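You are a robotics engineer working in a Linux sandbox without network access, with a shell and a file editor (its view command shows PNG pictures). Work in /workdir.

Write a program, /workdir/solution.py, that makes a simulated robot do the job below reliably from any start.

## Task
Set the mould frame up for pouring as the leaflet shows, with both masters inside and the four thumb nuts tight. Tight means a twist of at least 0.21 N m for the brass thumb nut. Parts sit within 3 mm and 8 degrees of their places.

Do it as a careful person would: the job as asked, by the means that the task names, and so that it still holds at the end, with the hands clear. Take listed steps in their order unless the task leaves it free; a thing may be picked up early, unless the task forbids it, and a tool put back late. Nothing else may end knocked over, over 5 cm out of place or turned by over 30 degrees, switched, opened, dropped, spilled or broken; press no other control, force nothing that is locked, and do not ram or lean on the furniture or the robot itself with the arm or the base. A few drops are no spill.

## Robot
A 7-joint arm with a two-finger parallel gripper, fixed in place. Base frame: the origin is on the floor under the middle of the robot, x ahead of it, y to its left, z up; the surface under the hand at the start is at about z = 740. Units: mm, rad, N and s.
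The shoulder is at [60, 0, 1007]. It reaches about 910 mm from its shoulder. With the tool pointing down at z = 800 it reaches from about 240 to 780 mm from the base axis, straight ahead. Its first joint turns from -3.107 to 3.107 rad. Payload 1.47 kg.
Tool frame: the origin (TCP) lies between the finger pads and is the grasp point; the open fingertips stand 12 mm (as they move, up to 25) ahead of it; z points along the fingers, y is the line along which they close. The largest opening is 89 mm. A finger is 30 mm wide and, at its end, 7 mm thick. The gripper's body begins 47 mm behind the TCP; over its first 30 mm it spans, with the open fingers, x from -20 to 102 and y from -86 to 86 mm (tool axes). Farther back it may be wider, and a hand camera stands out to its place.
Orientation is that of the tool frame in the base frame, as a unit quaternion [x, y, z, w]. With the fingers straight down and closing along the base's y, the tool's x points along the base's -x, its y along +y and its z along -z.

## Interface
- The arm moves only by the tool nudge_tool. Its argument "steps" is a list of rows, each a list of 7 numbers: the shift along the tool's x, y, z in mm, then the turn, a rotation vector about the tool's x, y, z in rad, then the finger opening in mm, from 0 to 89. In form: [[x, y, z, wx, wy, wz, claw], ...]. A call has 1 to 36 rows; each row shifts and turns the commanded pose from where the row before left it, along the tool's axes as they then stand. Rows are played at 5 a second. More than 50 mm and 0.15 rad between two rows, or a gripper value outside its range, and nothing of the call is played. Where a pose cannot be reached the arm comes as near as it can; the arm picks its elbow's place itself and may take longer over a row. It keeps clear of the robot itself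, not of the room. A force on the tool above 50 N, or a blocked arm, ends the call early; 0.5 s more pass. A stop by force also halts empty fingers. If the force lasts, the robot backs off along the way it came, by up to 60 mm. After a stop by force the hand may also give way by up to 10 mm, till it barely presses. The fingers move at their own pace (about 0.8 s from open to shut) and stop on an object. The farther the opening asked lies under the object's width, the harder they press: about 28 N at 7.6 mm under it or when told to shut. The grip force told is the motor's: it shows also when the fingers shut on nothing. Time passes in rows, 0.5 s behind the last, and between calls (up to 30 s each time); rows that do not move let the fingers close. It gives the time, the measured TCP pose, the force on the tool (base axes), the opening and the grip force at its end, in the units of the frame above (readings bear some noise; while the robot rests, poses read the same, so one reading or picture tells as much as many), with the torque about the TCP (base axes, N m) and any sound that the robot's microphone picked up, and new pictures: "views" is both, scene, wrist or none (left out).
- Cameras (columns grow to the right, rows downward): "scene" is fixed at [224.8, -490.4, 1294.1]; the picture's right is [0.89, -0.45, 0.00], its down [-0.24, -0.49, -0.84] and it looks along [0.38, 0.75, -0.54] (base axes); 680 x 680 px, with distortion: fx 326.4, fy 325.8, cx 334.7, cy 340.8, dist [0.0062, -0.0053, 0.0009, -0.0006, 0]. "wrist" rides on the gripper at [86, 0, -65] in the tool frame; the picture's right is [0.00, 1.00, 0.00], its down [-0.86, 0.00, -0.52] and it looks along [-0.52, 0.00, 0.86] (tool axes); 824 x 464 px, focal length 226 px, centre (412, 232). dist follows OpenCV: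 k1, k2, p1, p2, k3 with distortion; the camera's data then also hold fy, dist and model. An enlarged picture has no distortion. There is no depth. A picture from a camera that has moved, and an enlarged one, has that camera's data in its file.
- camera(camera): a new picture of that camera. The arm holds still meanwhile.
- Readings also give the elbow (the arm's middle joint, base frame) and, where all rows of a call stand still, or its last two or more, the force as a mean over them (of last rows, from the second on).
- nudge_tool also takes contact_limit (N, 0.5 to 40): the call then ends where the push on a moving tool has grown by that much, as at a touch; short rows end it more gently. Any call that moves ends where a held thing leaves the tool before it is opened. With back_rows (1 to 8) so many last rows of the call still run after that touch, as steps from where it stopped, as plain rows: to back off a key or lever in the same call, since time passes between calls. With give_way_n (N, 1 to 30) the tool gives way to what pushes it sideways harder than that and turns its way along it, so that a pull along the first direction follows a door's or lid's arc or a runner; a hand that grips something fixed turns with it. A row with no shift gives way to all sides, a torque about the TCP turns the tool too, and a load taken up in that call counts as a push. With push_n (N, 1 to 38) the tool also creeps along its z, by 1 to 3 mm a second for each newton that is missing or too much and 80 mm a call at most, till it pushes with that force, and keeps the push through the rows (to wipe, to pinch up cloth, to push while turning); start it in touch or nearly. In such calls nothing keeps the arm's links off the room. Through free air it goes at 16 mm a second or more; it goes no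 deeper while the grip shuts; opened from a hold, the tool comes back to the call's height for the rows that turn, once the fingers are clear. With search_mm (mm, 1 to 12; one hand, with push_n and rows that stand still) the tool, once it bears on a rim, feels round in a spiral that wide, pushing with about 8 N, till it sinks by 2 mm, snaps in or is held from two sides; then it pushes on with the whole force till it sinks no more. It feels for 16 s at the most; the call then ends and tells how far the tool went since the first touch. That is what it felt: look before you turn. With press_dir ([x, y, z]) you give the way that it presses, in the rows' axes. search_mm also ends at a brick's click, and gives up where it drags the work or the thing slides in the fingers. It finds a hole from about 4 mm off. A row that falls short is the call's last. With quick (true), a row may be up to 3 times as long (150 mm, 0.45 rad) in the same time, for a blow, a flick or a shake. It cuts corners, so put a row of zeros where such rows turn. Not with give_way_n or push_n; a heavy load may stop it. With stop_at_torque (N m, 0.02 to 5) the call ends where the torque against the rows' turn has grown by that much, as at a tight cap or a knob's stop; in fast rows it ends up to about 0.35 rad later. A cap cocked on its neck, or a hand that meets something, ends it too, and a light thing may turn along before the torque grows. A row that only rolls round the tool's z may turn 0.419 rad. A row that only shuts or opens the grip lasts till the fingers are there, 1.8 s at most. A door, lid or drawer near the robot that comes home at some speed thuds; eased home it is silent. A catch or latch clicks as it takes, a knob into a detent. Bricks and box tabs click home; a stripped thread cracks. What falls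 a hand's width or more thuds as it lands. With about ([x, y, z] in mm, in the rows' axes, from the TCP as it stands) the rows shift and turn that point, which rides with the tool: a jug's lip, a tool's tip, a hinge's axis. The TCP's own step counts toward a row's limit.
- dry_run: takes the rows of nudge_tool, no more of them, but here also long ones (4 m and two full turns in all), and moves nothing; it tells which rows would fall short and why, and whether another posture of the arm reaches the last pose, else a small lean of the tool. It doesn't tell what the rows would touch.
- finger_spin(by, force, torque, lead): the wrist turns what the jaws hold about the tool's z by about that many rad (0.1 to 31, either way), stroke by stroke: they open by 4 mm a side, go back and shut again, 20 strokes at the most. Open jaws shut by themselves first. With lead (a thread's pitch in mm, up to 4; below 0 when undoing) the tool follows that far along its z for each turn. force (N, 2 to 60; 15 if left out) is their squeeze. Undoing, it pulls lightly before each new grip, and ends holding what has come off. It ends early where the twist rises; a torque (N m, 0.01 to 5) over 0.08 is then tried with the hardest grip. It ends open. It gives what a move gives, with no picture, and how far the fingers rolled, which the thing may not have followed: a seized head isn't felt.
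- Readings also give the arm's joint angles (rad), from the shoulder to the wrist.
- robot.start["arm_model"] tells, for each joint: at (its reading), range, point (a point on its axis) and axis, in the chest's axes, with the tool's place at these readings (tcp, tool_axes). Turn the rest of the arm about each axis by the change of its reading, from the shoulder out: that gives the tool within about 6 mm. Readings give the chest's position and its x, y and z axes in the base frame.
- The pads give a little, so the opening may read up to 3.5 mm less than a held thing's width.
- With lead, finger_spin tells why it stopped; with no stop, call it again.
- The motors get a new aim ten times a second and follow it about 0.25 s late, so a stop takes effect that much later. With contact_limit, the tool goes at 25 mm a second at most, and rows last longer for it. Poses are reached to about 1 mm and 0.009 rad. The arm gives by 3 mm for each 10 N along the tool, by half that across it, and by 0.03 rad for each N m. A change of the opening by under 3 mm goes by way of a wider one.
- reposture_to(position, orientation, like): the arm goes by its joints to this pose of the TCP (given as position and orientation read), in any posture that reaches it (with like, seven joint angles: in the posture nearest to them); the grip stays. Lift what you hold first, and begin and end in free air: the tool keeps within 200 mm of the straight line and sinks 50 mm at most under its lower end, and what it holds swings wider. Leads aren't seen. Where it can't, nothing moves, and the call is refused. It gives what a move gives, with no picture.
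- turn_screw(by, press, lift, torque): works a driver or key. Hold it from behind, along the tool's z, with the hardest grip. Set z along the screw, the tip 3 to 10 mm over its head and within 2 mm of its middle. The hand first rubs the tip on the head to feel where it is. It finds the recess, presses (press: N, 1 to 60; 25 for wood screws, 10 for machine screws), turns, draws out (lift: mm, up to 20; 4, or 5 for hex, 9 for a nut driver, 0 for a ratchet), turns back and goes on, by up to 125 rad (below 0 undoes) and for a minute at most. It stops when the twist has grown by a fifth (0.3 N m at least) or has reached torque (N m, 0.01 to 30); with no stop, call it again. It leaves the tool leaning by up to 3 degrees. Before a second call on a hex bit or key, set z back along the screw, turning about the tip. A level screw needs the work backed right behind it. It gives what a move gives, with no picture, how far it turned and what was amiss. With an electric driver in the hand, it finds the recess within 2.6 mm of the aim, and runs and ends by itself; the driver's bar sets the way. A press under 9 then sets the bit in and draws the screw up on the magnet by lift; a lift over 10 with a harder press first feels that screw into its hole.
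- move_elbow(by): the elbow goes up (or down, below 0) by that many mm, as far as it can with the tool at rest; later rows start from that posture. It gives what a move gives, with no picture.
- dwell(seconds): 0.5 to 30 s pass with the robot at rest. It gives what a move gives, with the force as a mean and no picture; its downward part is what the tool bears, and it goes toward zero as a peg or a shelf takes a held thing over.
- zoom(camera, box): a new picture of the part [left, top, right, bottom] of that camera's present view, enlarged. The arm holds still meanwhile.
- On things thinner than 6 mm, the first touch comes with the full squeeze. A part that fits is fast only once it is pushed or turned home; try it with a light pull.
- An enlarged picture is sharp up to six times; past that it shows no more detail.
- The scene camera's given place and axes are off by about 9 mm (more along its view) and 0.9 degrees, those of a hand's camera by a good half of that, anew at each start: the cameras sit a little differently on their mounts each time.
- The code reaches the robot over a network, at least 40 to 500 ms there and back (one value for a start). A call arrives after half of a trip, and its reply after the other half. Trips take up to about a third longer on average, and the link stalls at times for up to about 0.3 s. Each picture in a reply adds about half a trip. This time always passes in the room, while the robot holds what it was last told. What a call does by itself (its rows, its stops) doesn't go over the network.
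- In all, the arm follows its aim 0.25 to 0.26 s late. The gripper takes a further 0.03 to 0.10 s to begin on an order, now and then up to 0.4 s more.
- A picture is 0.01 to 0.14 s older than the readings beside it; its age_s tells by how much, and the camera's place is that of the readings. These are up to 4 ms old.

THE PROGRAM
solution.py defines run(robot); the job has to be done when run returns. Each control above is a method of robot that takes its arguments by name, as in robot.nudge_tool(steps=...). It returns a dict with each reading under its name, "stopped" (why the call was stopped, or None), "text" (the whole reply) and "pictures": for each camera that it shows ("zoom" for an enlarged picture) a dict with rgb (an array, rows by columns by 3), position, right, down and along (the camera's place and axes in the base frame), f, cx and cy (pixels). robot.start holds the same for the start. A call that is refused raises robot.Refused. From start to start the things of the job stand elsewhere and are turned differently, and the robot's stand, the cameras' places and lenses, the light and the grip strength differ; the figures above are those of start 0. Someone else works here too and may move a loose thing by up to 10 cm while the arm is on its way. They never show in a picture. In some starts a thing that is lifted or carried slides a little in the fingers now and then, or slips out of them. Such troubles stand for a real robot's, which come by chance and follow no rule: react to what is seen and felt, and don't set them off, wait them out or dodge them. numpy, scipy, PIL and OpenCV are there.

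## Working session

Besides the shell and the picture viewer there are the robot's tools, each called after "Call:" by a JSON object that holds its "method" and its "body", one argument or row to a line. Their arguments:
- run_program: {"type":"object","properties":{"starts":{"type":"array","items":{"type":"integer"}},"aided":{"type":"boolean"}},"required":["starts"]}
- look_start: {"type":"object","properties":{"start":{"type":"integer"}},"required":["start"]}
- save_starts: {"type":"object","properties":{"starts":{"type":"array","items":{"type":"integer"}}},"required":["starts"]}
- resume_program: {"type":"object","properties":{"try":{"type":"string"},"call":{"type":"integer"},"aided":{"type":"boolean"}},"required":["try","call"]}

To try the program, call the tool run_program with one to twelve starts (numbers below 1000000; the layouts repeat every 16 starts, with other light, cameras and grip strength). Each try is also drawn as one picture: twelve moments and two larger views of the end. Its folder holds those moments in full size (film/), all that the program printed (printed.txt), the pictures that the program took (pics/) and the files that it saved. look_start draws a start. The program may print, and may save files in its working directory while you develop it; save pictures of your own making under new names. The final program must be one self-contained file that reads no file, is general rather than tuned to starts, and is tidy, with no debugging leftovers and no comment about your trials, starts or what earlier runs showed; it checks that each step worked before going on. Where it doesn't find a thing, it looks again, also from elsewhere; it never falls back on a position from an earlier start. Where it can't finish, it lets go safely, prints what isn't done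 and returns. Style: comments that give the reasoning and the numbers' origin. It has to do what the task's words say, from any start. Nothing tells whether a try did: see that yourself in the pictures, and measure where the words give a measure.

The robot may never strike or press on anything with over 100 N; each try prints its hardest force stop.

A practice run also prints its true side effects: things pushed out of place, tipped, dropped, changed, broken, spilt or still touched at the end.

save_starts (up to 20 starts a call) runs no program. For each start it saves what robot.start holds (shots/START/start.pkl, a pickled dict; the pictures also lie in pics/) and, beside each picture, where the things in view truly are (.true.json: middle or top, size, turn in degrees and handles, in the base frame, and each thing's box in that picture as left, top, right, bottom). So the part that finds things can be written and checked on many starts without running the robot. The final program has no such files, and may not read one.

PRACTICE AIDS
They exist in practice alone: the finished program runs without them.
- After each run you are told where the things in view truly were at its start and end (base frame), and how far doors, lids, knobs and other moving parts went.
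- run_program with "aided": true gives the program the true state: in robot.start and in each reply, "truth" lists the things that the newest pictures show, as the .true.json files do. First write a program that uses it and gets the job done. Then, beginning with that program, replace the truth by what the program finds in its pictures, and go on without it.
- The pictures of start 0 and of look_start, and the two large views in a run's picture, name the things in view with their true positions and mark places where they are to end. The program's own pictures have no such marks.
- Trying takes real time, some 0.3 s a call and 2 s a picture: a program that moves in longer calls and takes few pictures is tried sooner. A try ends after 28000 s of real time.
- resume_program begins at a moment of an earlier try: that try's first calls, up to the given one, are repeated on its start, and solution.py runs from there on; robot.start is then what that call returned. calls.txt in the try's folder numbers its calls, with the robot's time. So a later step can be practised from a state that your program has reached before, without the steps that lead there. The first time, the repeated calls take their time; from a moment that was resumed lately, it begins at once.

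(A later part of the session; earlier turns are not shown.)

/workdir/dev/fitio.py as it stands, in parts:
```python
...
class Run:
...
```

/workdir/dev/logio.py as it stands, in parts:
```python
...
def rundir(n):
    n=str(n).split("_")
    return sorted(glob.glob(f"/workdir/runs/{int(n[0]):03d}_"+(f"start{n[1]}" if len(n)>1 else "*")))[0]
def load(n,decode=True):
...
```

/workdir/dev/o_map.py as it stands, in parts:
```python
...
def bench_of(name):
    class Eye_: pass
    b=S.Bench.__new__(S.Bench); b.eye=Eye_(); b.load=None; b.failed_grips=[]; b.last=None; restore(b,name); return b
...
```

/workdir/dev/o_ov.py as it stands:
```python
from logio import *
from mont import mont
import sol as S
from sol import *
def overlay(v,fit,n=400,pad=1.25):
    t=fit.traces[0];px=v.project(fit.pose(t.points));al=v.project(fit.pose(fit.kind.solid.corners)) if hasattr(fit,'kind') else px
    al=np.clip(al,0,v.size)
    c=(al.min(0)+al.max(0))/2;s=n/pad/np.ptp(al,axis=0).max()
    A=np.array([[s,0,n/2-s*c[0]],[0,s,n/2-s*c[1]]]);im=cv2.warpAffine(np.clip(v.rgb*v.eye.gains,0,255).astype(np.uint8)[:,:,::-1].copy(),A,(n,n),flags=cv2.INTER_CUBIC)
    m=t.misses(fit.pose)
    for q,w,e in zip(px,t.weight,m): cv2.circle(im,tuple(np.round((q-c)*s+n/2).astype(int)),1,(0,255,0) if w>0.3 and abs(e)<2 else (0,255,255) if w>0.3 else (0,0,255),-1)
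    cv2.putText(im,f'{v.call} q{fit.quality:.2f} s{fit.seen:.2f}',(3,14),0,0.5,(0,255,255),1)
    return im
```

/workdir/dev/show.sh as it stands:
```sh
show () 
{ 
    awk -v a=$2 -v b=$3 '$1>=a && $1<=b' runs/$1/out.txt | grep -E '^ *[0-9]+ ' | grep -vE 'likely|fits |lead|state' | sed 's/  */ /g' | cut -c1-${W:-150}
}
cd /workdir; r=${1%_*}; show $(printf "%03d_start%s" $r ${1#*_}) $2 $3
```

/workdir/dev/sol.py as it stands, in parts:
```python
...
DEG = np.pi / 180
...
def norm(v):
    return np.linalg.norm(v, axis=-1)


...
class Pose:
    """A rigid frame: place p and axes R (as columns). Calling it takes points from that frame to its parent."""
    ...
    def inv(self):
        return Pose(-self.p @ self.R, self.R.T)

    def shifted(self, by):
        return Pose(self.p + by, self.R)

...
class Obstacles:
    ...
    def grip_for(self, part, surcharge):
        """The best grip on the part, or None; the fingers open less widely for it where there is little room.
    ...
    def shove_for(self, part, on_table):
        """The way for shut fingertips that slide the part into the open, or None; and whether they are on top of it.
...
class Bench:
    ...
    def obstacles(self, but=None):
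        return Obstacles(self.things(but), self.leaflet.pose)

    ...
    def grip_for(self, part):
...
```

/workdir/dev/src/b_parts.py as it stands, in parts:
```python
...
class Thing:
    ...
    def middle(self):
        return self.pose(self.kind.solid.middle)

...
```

```bash
cd /workdir/dev; sed -n 45,98p src/d_view.py; ./show.sh 41_0 480 830 | grep -E 'DROPPED|examined|DRAGS|TROUBLE|ROOM|seen'; OMP_NUM_THREADS=1 python3 o_pic.py 4 0.55 41_0:516,519,522,525 41_5:583,586,589,592
```

```text
        return shown

    @property
    def open_part(self):
        """A mask of the pixels that the gripper leaves free."""
        mask = np.ones(self.rgb.shape[:2], np.uint8)
        for piece in gripper_solid(round(self.opening)).pieces:
            cv2.fillConvexPoly(mask, cv2.convexHull(self.project(piece, self.eye.mount).astype(np.int32)), 0)
        return cv2.erode(mask, np.ones((5, 5)))

    def colours(self, pixels, blur=0.7):
        """The picture's colours at these pixels (an array of rows by columns by 2), freed of the colour cast."""
        image = cv2.GaussianBlur(self.rgb.astype(np.float32), (0, 0), blur)
        pixels = pixels.astype(np.float32)
        sampled = cv2.remap(image, pixels[..., 0], pixels[..., 1], cv2.INTER_LINEAR, borderMode=cv2.BORDER_REPLICATE)
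        return sampled * self.eye.gains.astype(np.float32)


class Eye:
    """Takes wrist pictures and holds what is learnt about the camera."""

    def __init__(self, arm):
        self.arm = arm
        self.mount = NOMINAL_MOUNT
        self.gains = np.ones(3)
        self.offset = np.zeros(3)  # the camera's data and the arm's readings differ by a constant of about 1 mm
        self.offsets = []
        self.wide = self.view(arm.robot.start["pictures"]["wrist"])

    def view(self, picture):
        view = View(self, picture, self.arm.tool, self.arm.width)
        self.offsets.append(view.told.p - view.tool.p)
        self.offset = np.median(self.offsets, axis=0)
        return view

    def look(self, at=None):
        """A wide picture, or the largest enlargement that holds all the points given."""
        self.arm.rest()
        if at is None:
            return self.view(self.arm.robot.camera(camera="wrist")["pictures"]["wrist"])
        size = self.wide.size
        pixels = np.clip(self.wide.project(at, self.arm.tool @ self.mount), 0, size)
        low, high = pixels.min(0), pixels.max(0)
        span = size * np.clip(((high - low) / size).max(), 1 / 6, 0.95)  # past six times there is no more detail
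        corner = np.clip((low + high - span) / 2, 0, size - span)
        reply = self.arm.robot.zoom(camera="wrist", box=[float(v) for v in (*corner, *(corner + span))])
        return self.view(reply["pictures"]["zoom"])

    def aimed(self, target, yaw, tilt, distance, off_axis=0.0):
        """The tool's pose from which the target is this far away and off_axis (rad) above the picture's middle."""
        R = tool_axes(yaw, tilt)
        return Pose(target - R @ self.mount(distance * np.array([0, -np.sin(off_axis), np.cos(off_axis)])), R)


 525 examined short wall [491. 205. 740.] [484.2 207.9 761.1] 92 0.87 0.87 0.92
 532 DRAGS short wall True [ 0. -5. 0.] 0 [ 0.4 -4.6 -2.7] 0 False
 545 examined short wall [484. 203. 740.] [484.8 207.4 760.7] 87 0.83 0.83 0.88
 553 DRAGS short wall True [-39. -58. 0.] -42 [-37.1 -55.4 -18.6] 0 False
 566 examined short wall [465. 150. 740.] [481.1 202.9 762.4] 90 0.93 0.93 0.95
 573 DRAGS short wall True [-1. -5. 0.] 0 [-2. -6.3 -5.2] 0 False
 587 examined short wall [480. 198. 740.] [479.4 199.7 759.8] 91 0.87 0.87 0.91
 596 DRAGS short wall True [ -73. -126. 0.] 0 [ -71.3 -126.1 -28.7] 0 False
 610 examined short wall [407. 74. 740.] [466.8 161.5 791.4] 93 0.11 0.11 0.83
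 622 examined short wall [479. 200. 740.] [480.9 198.6 758.8] 90 0.91 0.91 0.84
 629 DRAGS short wall True [4. 4. 0.] 0 [ 3.2 2.6 -1.3] 0 False
 642 examined short wall [484. 202. 740.] [485.3 200.1 758.4] 90 0.89 0.89 0.89
 649 DRAGS short wall True [-2. -4. 0.] 0 [-2.5 -4. -1.7] 0 False
 663 examined short wall [483. 196. 740.] [485. 197.8 758. ] 90 0.9 0.9 0.86
 663 TROUBLE the hand can't get at the short wall | 1.7
 687 DRAGS short wall True [-5. 1. 0.] 0 [-3.1 1.1 -0.9] 0 False
 702 examined short wall [480. 199. 740.] [483.7 196.7 757.8] 90 0.87 0.87 0.86
 709 DRAGS short wall True [4. 2. 0.] 0 [ 3.4 2. -1.1] 0 False
 722 examined short wall [488. 199. 740.] [487.9 198.7 757.6] 91 0.87 0.87 0.87
 729 DRAGS short wall True [-2. -4. 0.] 0 [-2.4 -2.8 -1.5] 0 False
 744 examined short wall [485. 194. 740.] [485.6 195.8 757.5] 91 0.9 0.9 0.89
 751 DRAGS short wall True [-4. 2. 0.] 0 [-2. 2. -1.] 0 False
 765 examined short wall [481. 198. 740.] [485.2 196. 757.4] 91 0.91 0.91 0.86
 772 DRAGS short wall True [5. 1. 0.] 0 [ 5.5 1.6 -1.5] 0 False
 785 examined short wall [490. 197. 740.] [487.9 196.6 757. ] 91 0.89 0.89 0.83
 792 DRAGS short wall True [-2. -4. 0.] 0 [-1.5 -2.7 -0.8] 0 False
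 805 examined short wall [485. 192. 740.] [486.2 194.8 756.9] 91 0.9 0.9 0.88
 805 TROUBLE the hand can't get at the short wall | 1.7
 829 DRAGS short wall True [-4. 2. 0.] 0 [-3.3 2.3 -0.2] 0 False
```

View /tmp/m.png

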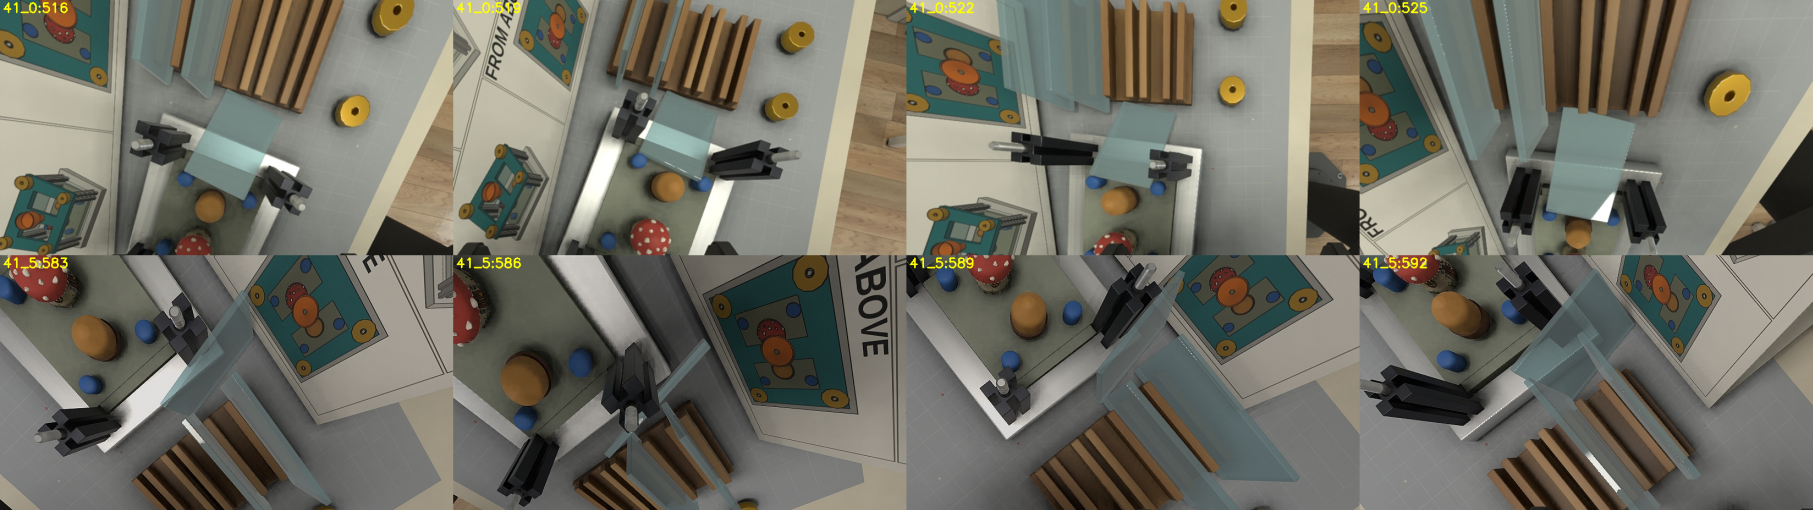

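```bash
cd /workdir/dev; cat o_shove.py; cat o_map.py | head -30; grep -n "def EXAMINED" -A14 rec.py; cat ed.py; grep -n "class Trouble" -B2 -A4 src/a_head.py
```

```text
from o_map import *
import time
ims=[]
for a in sys.argv[1:]:
    run,st,w=a.split(':'); b=bench_of(rundir(run).split('/')[-1]+f'/state{st}.pkl')
    part=[t for t in b.loose if w in t.kind.name][-1]; ob=b.obstacles(part); t=time.time()
    pass
    way,top=ob.shove_for(part,lambda s:True); print(' ->',top,way and (way[0].p.round(),(way[-1].p-way[0].p).round(),round(180-way[0].lean/DEG)),round(time.time()-t))
    im=draw(b,[np.array([t(Z*25) for t in way]),(way[-1]@way[0].inv())(part.skin)] if way else [],2000); c=(np.array([550-part.middle[1],1050-part.middle[0]])*2000/1100).astype(int)
    ims.append(cv2.copyMakeBorder(im,300,300,300,300,0)[c[1]:c[1]+600,c[0]:c[0]+600])
mont(ims,'/tmp/m.png',4,0.6)
from o_ov import *
import sys
exec(open('/workdir/dev/t_state.py').read())
class B: pass
def bench_of(name):
    class Eye_: pass
    b=S.Bench.__new__(S.Bench); b.eye=Eye_(); b.load=None; b.failed_grips=[]; b.last=None; restore(b,name); return b
def draw(b,extra=(),n=700):
    im=np.full((n,n,3),255,np.uint8); s=n/1100
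    def px(p): return np.stack([(550-p[...,1])*s,(1050-p[...,0])*s],-1).astype(np.int32)
    for t in b.things():
        for pc in t.kind.solid.pieces: cv2.polylines(im,[cv2.convexHull(px(t.pose(pc)))],True,(0,0,0) if t not in b.fitted else (0,130,0),1)
        cv2.putText(im,t.kind.name.split()[-1][:4] if 'master' not in t.kind.name else t.kind.name[:4],tuple(int(v) for v in px(t.pose.p)+(5,-5)),0,0.35,(200,0,0),1)
    for pts in extra:
        for q in px(pts): cv2.circle(im,tuple(int(v) for v in q),1,(0,0,255),-1)
    cv2.circle(im,tuple(int(v) for v in px(SHOULDER)),5,(0,0,255),-1)
    return im
if __name__=='__main__':
    ims=[]
    for a in sys.argv[1:]:
        run,_,st=a.partition(':'); b=bench_of(rundir(run).split('/')[-1]+'/'+(st or 'cal')+'.pkl')
        print(a,'base in leaflet',b.leaflet.pose.inv()(b.base.pose.p),'leaf',b.leaflet.pose.p,b.leaflet.pose.yaw/DEG,'base yaw',b.base.pose.yaw/DEG)
        ims.append(draw(b))
    mont(ims,'/tmp/m.png',2)
25:def EXAMINED(b, kind, views, spot, half, things):
26-    names = {id(v): n for n, v in globals().items() if isinstance(v, Kind)}
27-    _pk.dump(dict(kind=names[id(kind)], calls=[v.call for v in views], spot=spot, half=half, last=b.last and (b.last.p, b.last.R), things=[(names[id(t.kind)], t.pose.p, t.pose.R) for t in things]), open(f'exam{_R[0]._n}.pkl', 'wb'))
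28-_look = Eye.look
29-def _look2(s, *a, **k):
30-    v = _look(s, *a, **k); v.call = _R[0]._n; return v
31-Eye.look = _look2
32-_fit = Fit.__init__; _ff = []
33-def _fit2(s, kind, views, guess, spread, axes=np.eye(3), pivot=None, hiders=(), shifts=None):
34-    import sys
35-    _fit(s, kind, views, guess, spread, axes, pivot, hiders, shifts)
36-    names = {id(v): n for n, v in globals().items() if isinstance(v, Kind)}; names.update({id(v.solid): n for n, v in globals().items() if isinstance(v, Kind)})
37-    if not _ff: _ff.append(open('fits.pkl', 'wb'))
38-    _pk.dump(dict(by=sys._getframe(1).f_code.co_name, kind=names.get(id(kind)), calls=[getattr(v, 'call', 0) for v in views], guess=(guess.p, guess.R), spread=spread, axes=axes, pivot=pivot,
39-                  hiders=[(names.get(id(h)), p.p, p.R) for h, p in hiders], shifts=shifts, pose=(s.pose.p, s.pose.R), quality=s.quality, seen=s.seen), _ff[0]); _ff[0].flush()
def sub(p,*pairs):
    p='/workdir/dev/'+p; s=open(p).read()
    for a,b in pairs:
        assert s.count(a)==1,(p,a,s.count(a))
        s=s.replace(a,b)
    open(p,'w').write(s)
def between(p,a,b,new):
    p='/workdir/dev/'+p; s=open(p).read(); assert s.count(a)==1,(p,a,s.count(a))
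    i=s.index(a); j=s.index(b,i+1) if b else len(s)
    open(p,'w').write(s[:i]+new+s[j:])
22-
23-
24:class Trouble(Exception):
25-    """A step did not work out; the text says which and how."""
26-
27-
28-# ---------------------------------------------------------------------------------------------------------------------
```

```bash
cd /workdir/dev; cat > o_rack.py <<'E'
"""o_rack.py run:examcall ... : grip / shove for the fallen wall with the rack slid away"""
from o_map import *
import time,re,glob,os
from fitio import Run
def scene(a):
    run,c=a.split(':'); d=rundir(run); e=pickle.load(open(f'{d}/exam{c}.pkl','rb')); R=Run(run)
    st=max(int(re.findall(r'state(\d+)',f)[0]) for f in glob.glob(d+'/state*.pkl') if int(re.findall(r'state(\d+)',f)[0])<=int(c))
    b=bench_of(d.split('/')[-1]+f'/state{st}.pkl'); k=getattr(S,e['kind'])
    r=max([r for r in R.F if r['calls']==e['calls'] and r['kind']==e['kind']],key=lambda r:r['quality'])
    part=min([t for t in b.loose if t.kind is k],key=lambda t:S.norm(t.middle-e['spot'])); part.pose=Pose(*r['pose']); return b,part
if __name__=='__main__':
  for a in sys.argv[1:]:
    b,part=scene(a); rack=[t for t in b.loose if t.kind is S.RACK][0]
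    away=rack.pose.R[:,0]*np.sign((rack.middle-b.base.middle)@rack.pose.R[:,0])
    print(a,part.middle.round(),'rack from base',b.base.pose.inv()(rack.middle).round())
    for d in (0,40):
        for t in b.loose:
            if t is rack or t.kind in S.WALLS and t is not part: t.pose=t.pose.shifted(away*d)
        g=b.grip_for(part); way,top=(None,0) if g else b.obstacles(part).shove_for(part,lambda s:True)
        print('  ',d,'grip',g and (g.width,g.opening,round(180-g.tool.lean/DEG)),'shove',top,way and (way[-1].p-way[0].p).round())
E
ls ../runs/041_start5/exam*; OMP_NUM_THREADS=1 timeout 550 python3 o_rack.py 41_0:525 41_0:805 41_5:592 41_5:$(ls ../runs/041_start5/exam* | sed 's/.*exam//; s/.pkl//' | sort -n | awk '$1>600' | head -1) 2>&1 | tail -20; ./show.sh 41_5 560 720 | grep -E 'DROPPED|examined|DRAGS|TROUBLE|ROOM|seen'
```

```text
../runs/041_start5/exam1012.pkl
../runs/041_start5/exam1051.pkl
../runs/041_start5/exam1063.pkl
../runs/041_start5/exam1084.pkl
../runs/041_start5/exam1097.pkl
../runs/041_start5/exam1118.pkl
../runs/041_start5/exam1131.pkl
../runs/041_start5/exam1152.pkl
../runs/041_start5/exam1164.pkl
../runs/041_start5/exam1185.pkl
../runs/041_start5/exam1198.pkl
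../runs/041_start5/exam1219.pkl
../runs/041_start5/exam433.pkl
../runs/041_start5/exam456.pkl
../runs/041_start5/exam592.pkl
../runs/041_start5/exam611.pkl
../runs/041_start5/exam623.pkl
../runs/041_start5/exam645.pkl
../runs/041_start5/exam657.pkl
../runs/041_start5/exam679.pkl
../runs/041_start5/exam691.pkl
../runs/041_start5/exam712.pkl
../runs/041_start5/exam725.pkl
../runs/041_start5/exam746.pkl
../runs/041_start5/exam759.pkl
../runs/041_start5/exam781.pkl
../runs/041_start5/exam793.pkl
../runs/041_start5/exam832.pkl
../runs/041_start5/exam844.pkl
../runs/041_start5/exam865.pkl
../runs/041_start5/exam877.pkl
../runs/041_start5/exam898.pkl
../runs/041_start5/exam910.pkl
../runs/041_start5/exam931.pkl
../runs/041_start5/exam944.pkl
../runs/041_start5/exam965.pkl
../runs/041_start5/exam978.pkl
../runs/041_start5/exam999.pkl
41_0:525 [484. 208. 761.] rack from base [172.  24.   9.]
   0 grip None shove True [-34. -54.   0.]
   40 grip (np.float64(59.0), np.float64(73.0), 3) shove 0 None
41_0:805 [486. 195. 757.] rack from base [176.  25.   9.]
   0 grip None shove True [ -38. -140.    0.]
   40 grip (np.float64(59.0), np.float64(73.0), 3) shove 0 None
41_5:592 [526. 399. 769.] rack from base [164.  -2.   9.]
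   0 grip None shove False [ 110. -110.    0.]
   40 grip (5, 19, 17) shove 0 None
41_5:611 [588. 367. 779.] rack from base [164.  -2.   9.]
   0 grip (5, 19, 1) shove 0 None
   40 grip (5, 19, 1) shove 0 None
 592 examined short wall [532. 373. 740.] [525.8 399.3 768.6] 163 0.85 0.85 0.77
 598 DRAGS short wall False [ 110. -110. 0.] 0 [ 109.1 -108.4 -0.1] 17 False
 611 examined short wall [635. 290. 740.] [587.8 366.7 779.2] 0 0.11 0.11 0.52
 623 examined short wall [526. 399. 740.] [569.4 382.9 761.4] 45 0.92 0.92 0.57
 632 DRAGS short wall True [121. -70. 0.] 0 [118. -68.8 -34. ] 0 False
 645 examined short wall [686. 315. 740.] [605.8 364. 783.5] 145 0.13 0.14 0.69
 657 examined short wall [569. 383. 740.] [572.1 388.3 755.1] 116 0.92 0.94 0.39
 666 DRAGS short wall True [117. -68. 0.] 0 [116.2 -66.7 -24.3] 0 False
 679 examined short wall [689. 321. 740.] [621. 351. 789.7] 85 0.16 0.16 0.86
 691 examined short wall [572. 388. 740.] [576.4 386. 754.1] 66 0.92 0.96 0.39
 699 DRAGS short wall True [113. -65. 0.] 0 [110.4 -64.3 -22.3] 0 False
 712 examined short wall [689. 321. 740.] [610.2 358.6 782.8] 137 0.07 0.12 0.61
```

```bash
cd /workdir/dev; grep -n "^def cover" -A12 src/f_find.py; grep -n "^def spot_rack" -A32 src/f_find.py; grep -n "^def gap_under" -A8 src/f_find.py; grep -n "^def unit" -A4 src/a_head.py; cat t_state.py; sed -n 1,24p rec.py
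```

```text
109:def cover(view, things, above=0):
110-    """For each pixel, how high the highest of these things is that shows in it, or 0.
111-
112-    Of the leaflet only the part above the given height counts.
113-    """
114-    heights, back = np.zeros(view.rgb.shape[:2], np.float32), view.camera.inv()
115-    pieces = [thing.pose(piece) for thing in things
116-              for piece in ([LEAFLET.skin[LEAFLET.skin[:, 2] >= above]] if thing.kind is LEAFLET
117-                            else thing.kind.solid.pieces)]
118-    for piece in sorted(pieces, key=lambda corners: corners[:, 2].max()):
119-        pixels = view.project(piece[back(piece)[:, 2] > 10])
120-        if len(pixels):
121-            cv2.fillConvexPoly(heights, cv2.convexHull(pixels.astype(np.int32)), piece[:, 2].max())
293:def spot_rack(view, near, within):
294-    """The rack and the walls that stand in it, from straight above, where the walls don't hide each other."""
295-    image, shown = top_view(view, near + Z * RACK.height, within + 90, 1.5)
296-    score, shift, yaw = best_match(WOOD(image) * shown, 1.5, on_rack, 90, np.arange(0, 180, 2) * DEG)
297-    DBG('rack', round(score, 2), shift.round(), yaw / DEG)
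298-    if score < 0.45:
299-        return []
300-    things = [Thing(RACK, upright(near + shift, yaw))]
301-    for slot in RACK_SLOTS:
302-        pose = things[0].pose @ Pose((0, slot, RACK_FLOOR))
303-        for kind in (LONG_WALL, SHORT_WALL):
304-            # Seen from above, the top corners of a wall stand out over the mat, clear of the rack.
305-            ends = pose([(side * (kind.radius - inset), 0, 57) for side in (-1, 1) for inset in (3, 5, 7)])
306-            if acrylic(view.colours(view.project(ends[None]))).mean() > 0.4:
307-                things.append(Thing(kind, pose))
308-                break
309-    return things
310-
311-
209:def gap_under(points, things):
210-    return min([points[:, 2].min() - TABLE] + [thing.distances(points).min() for thing in things])
211-
212-
213-def landed(kind, pose, things):
214-    """The pose let down onto what lies under it. A rod, which is under 3 mm deep anywhere, may pass through it."""
215-    skin = pose(kind.skin[::3])
216-    fall = next(fall for fall in itertools.count(-8) if gap_under(skin - Z * fall, things) < -3)
217-    return pose.shifted(Z * (3.5 - fall))
36:def unit(v):
37-    return v / np.maximum(norm(v), 1e-9)[..., None]
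38-
39-
40-def wrap(angle, period=2 * np.pi):
def dump(b, name='cal.pkl'):
    import pickle; e=b.eye
    pickle.dump((e.mount.p,e.mount.R,b.base.pose.p,b.base.pose.yaw,b.leaflet.pose.p,b.leaflet.pose.yaw,e.gains,[(t.kind.name,t.pose.p,t.pose.R) for t in b.loose],[(t.kind.name,t.pose.p,t.pose.R) for t in b.fitted],e.offset),open(name,'wb'))
def restore(b, name):
    import pickle; c=pickle.load(open('/workdir/runs/'+name,'rb')); K={k.name:k for k in globals().values() if isinstance(k,Kind)}
    b.eye.mount=Pose(c[0],c[1]); b.base=Thing(BASE,upright(c[2],c[3])); b.leaflet=Thing(LEAFLET,upright(c[4],c[5])); b.eye.gains=c[6]
    b.loose,b.fitted=[[Thing(K[n],Pose(p,R)) for n,p,R in l] for l in c[7:9]]
    b.stood=[t.pose.p for t in b.loose]+[b.leaflet.pose((-250,s,0)) for s in (-300,300)]
    if len(c)>9: b.eye.offsets=[c[9]]*30
def brief(arm):
    r=arm.reply
    return ' | '.join(l for l in r['text'].split('\n') if not l.startswith(('chest','elbow','joint','orient','grasp_f')))
def carry_on(robot, name):
    import pickle
    w=Fitter(robot); restore(w.bench,name); c=pickle.load(open('/workdir/runs/'+name,'rb'))
    for i in (c[10] if len(c)>10 else []): w.seats[i].done=True
    return w
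def finish(w, n=99):
    for seat in [s for s in w.seats if not s.done][:n]: w.fill(seat)

# ---- development recorder (not part of the final program) ----
import pickle as _pk, traceback as _tb, sys as _sys
class _Rec:
    def __init__(s, robot):
        s._r = robot; s.start = robot.start; s.Refused = robot.Refused
        s._f = open('log.pkl', 'wb'); s._n = 0
        if 'scene' not in (s.start.get('pictures') or {}):
            s.start = dict(robot.dwell(seconds=0.5)); s.start['pictures'] = robot.camera(camera='wrist')['pictures']; s._n = 2
        s._put('start', {}, s.start)
    def _put(s, name, kw, r):
        q = dict(r)
        q['pictures'] = {k: {**{a: b for a, b in v.items() if a != 'rgb'}, 'jpg': cv2.imencode('.jpg', v['rgb'][:, :, ::-1], [cv2.IMWRITE_JPEG_QUALITY, 96, cv2.IMWRITE_JPEG_SAMPLING_FACTOR, cv2.IMWRITE_JPEG_SAMPLING_FACTOR_444])[1]} for k, v in (r.get('pictures') or {}).items()}
        _pk.dump((name, kw, q), s._f); s._f.flush()
    def __getattr__(s, name):
        def call(**kw):
            r = getattr(s._r, name)(**kw); s._n += 1; s._put(name, kw, r); return r
        return call
_R = []
def DBG(*a, **k): print(f'{_R[0]._n:4d}' if _R else '', *a, **k)
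def DUMP(w):
    b = w.bench; e = b.eye; done = [i for i, s in enumerate(w.seats) if s.done]
    _pk.dump((e.mount.p,e.mount.R,b.base.pose.p,b.base.pose.yaw,b.leaflet.pose.p,b.leaflet.pose.yaw,e.gains,[(t.kind.name,t.pose.p,t.pose.R) for t in b.loose],[(t.kind.name,t.pose.p,t.pose.R) for t in b.fitted],e.offset,done),open(f'state{_R[0]._n}.pkl' if done else 'cal.pkl','wb'))
    DBG('state', len(done), 't', w.arm.reply['t'])
```

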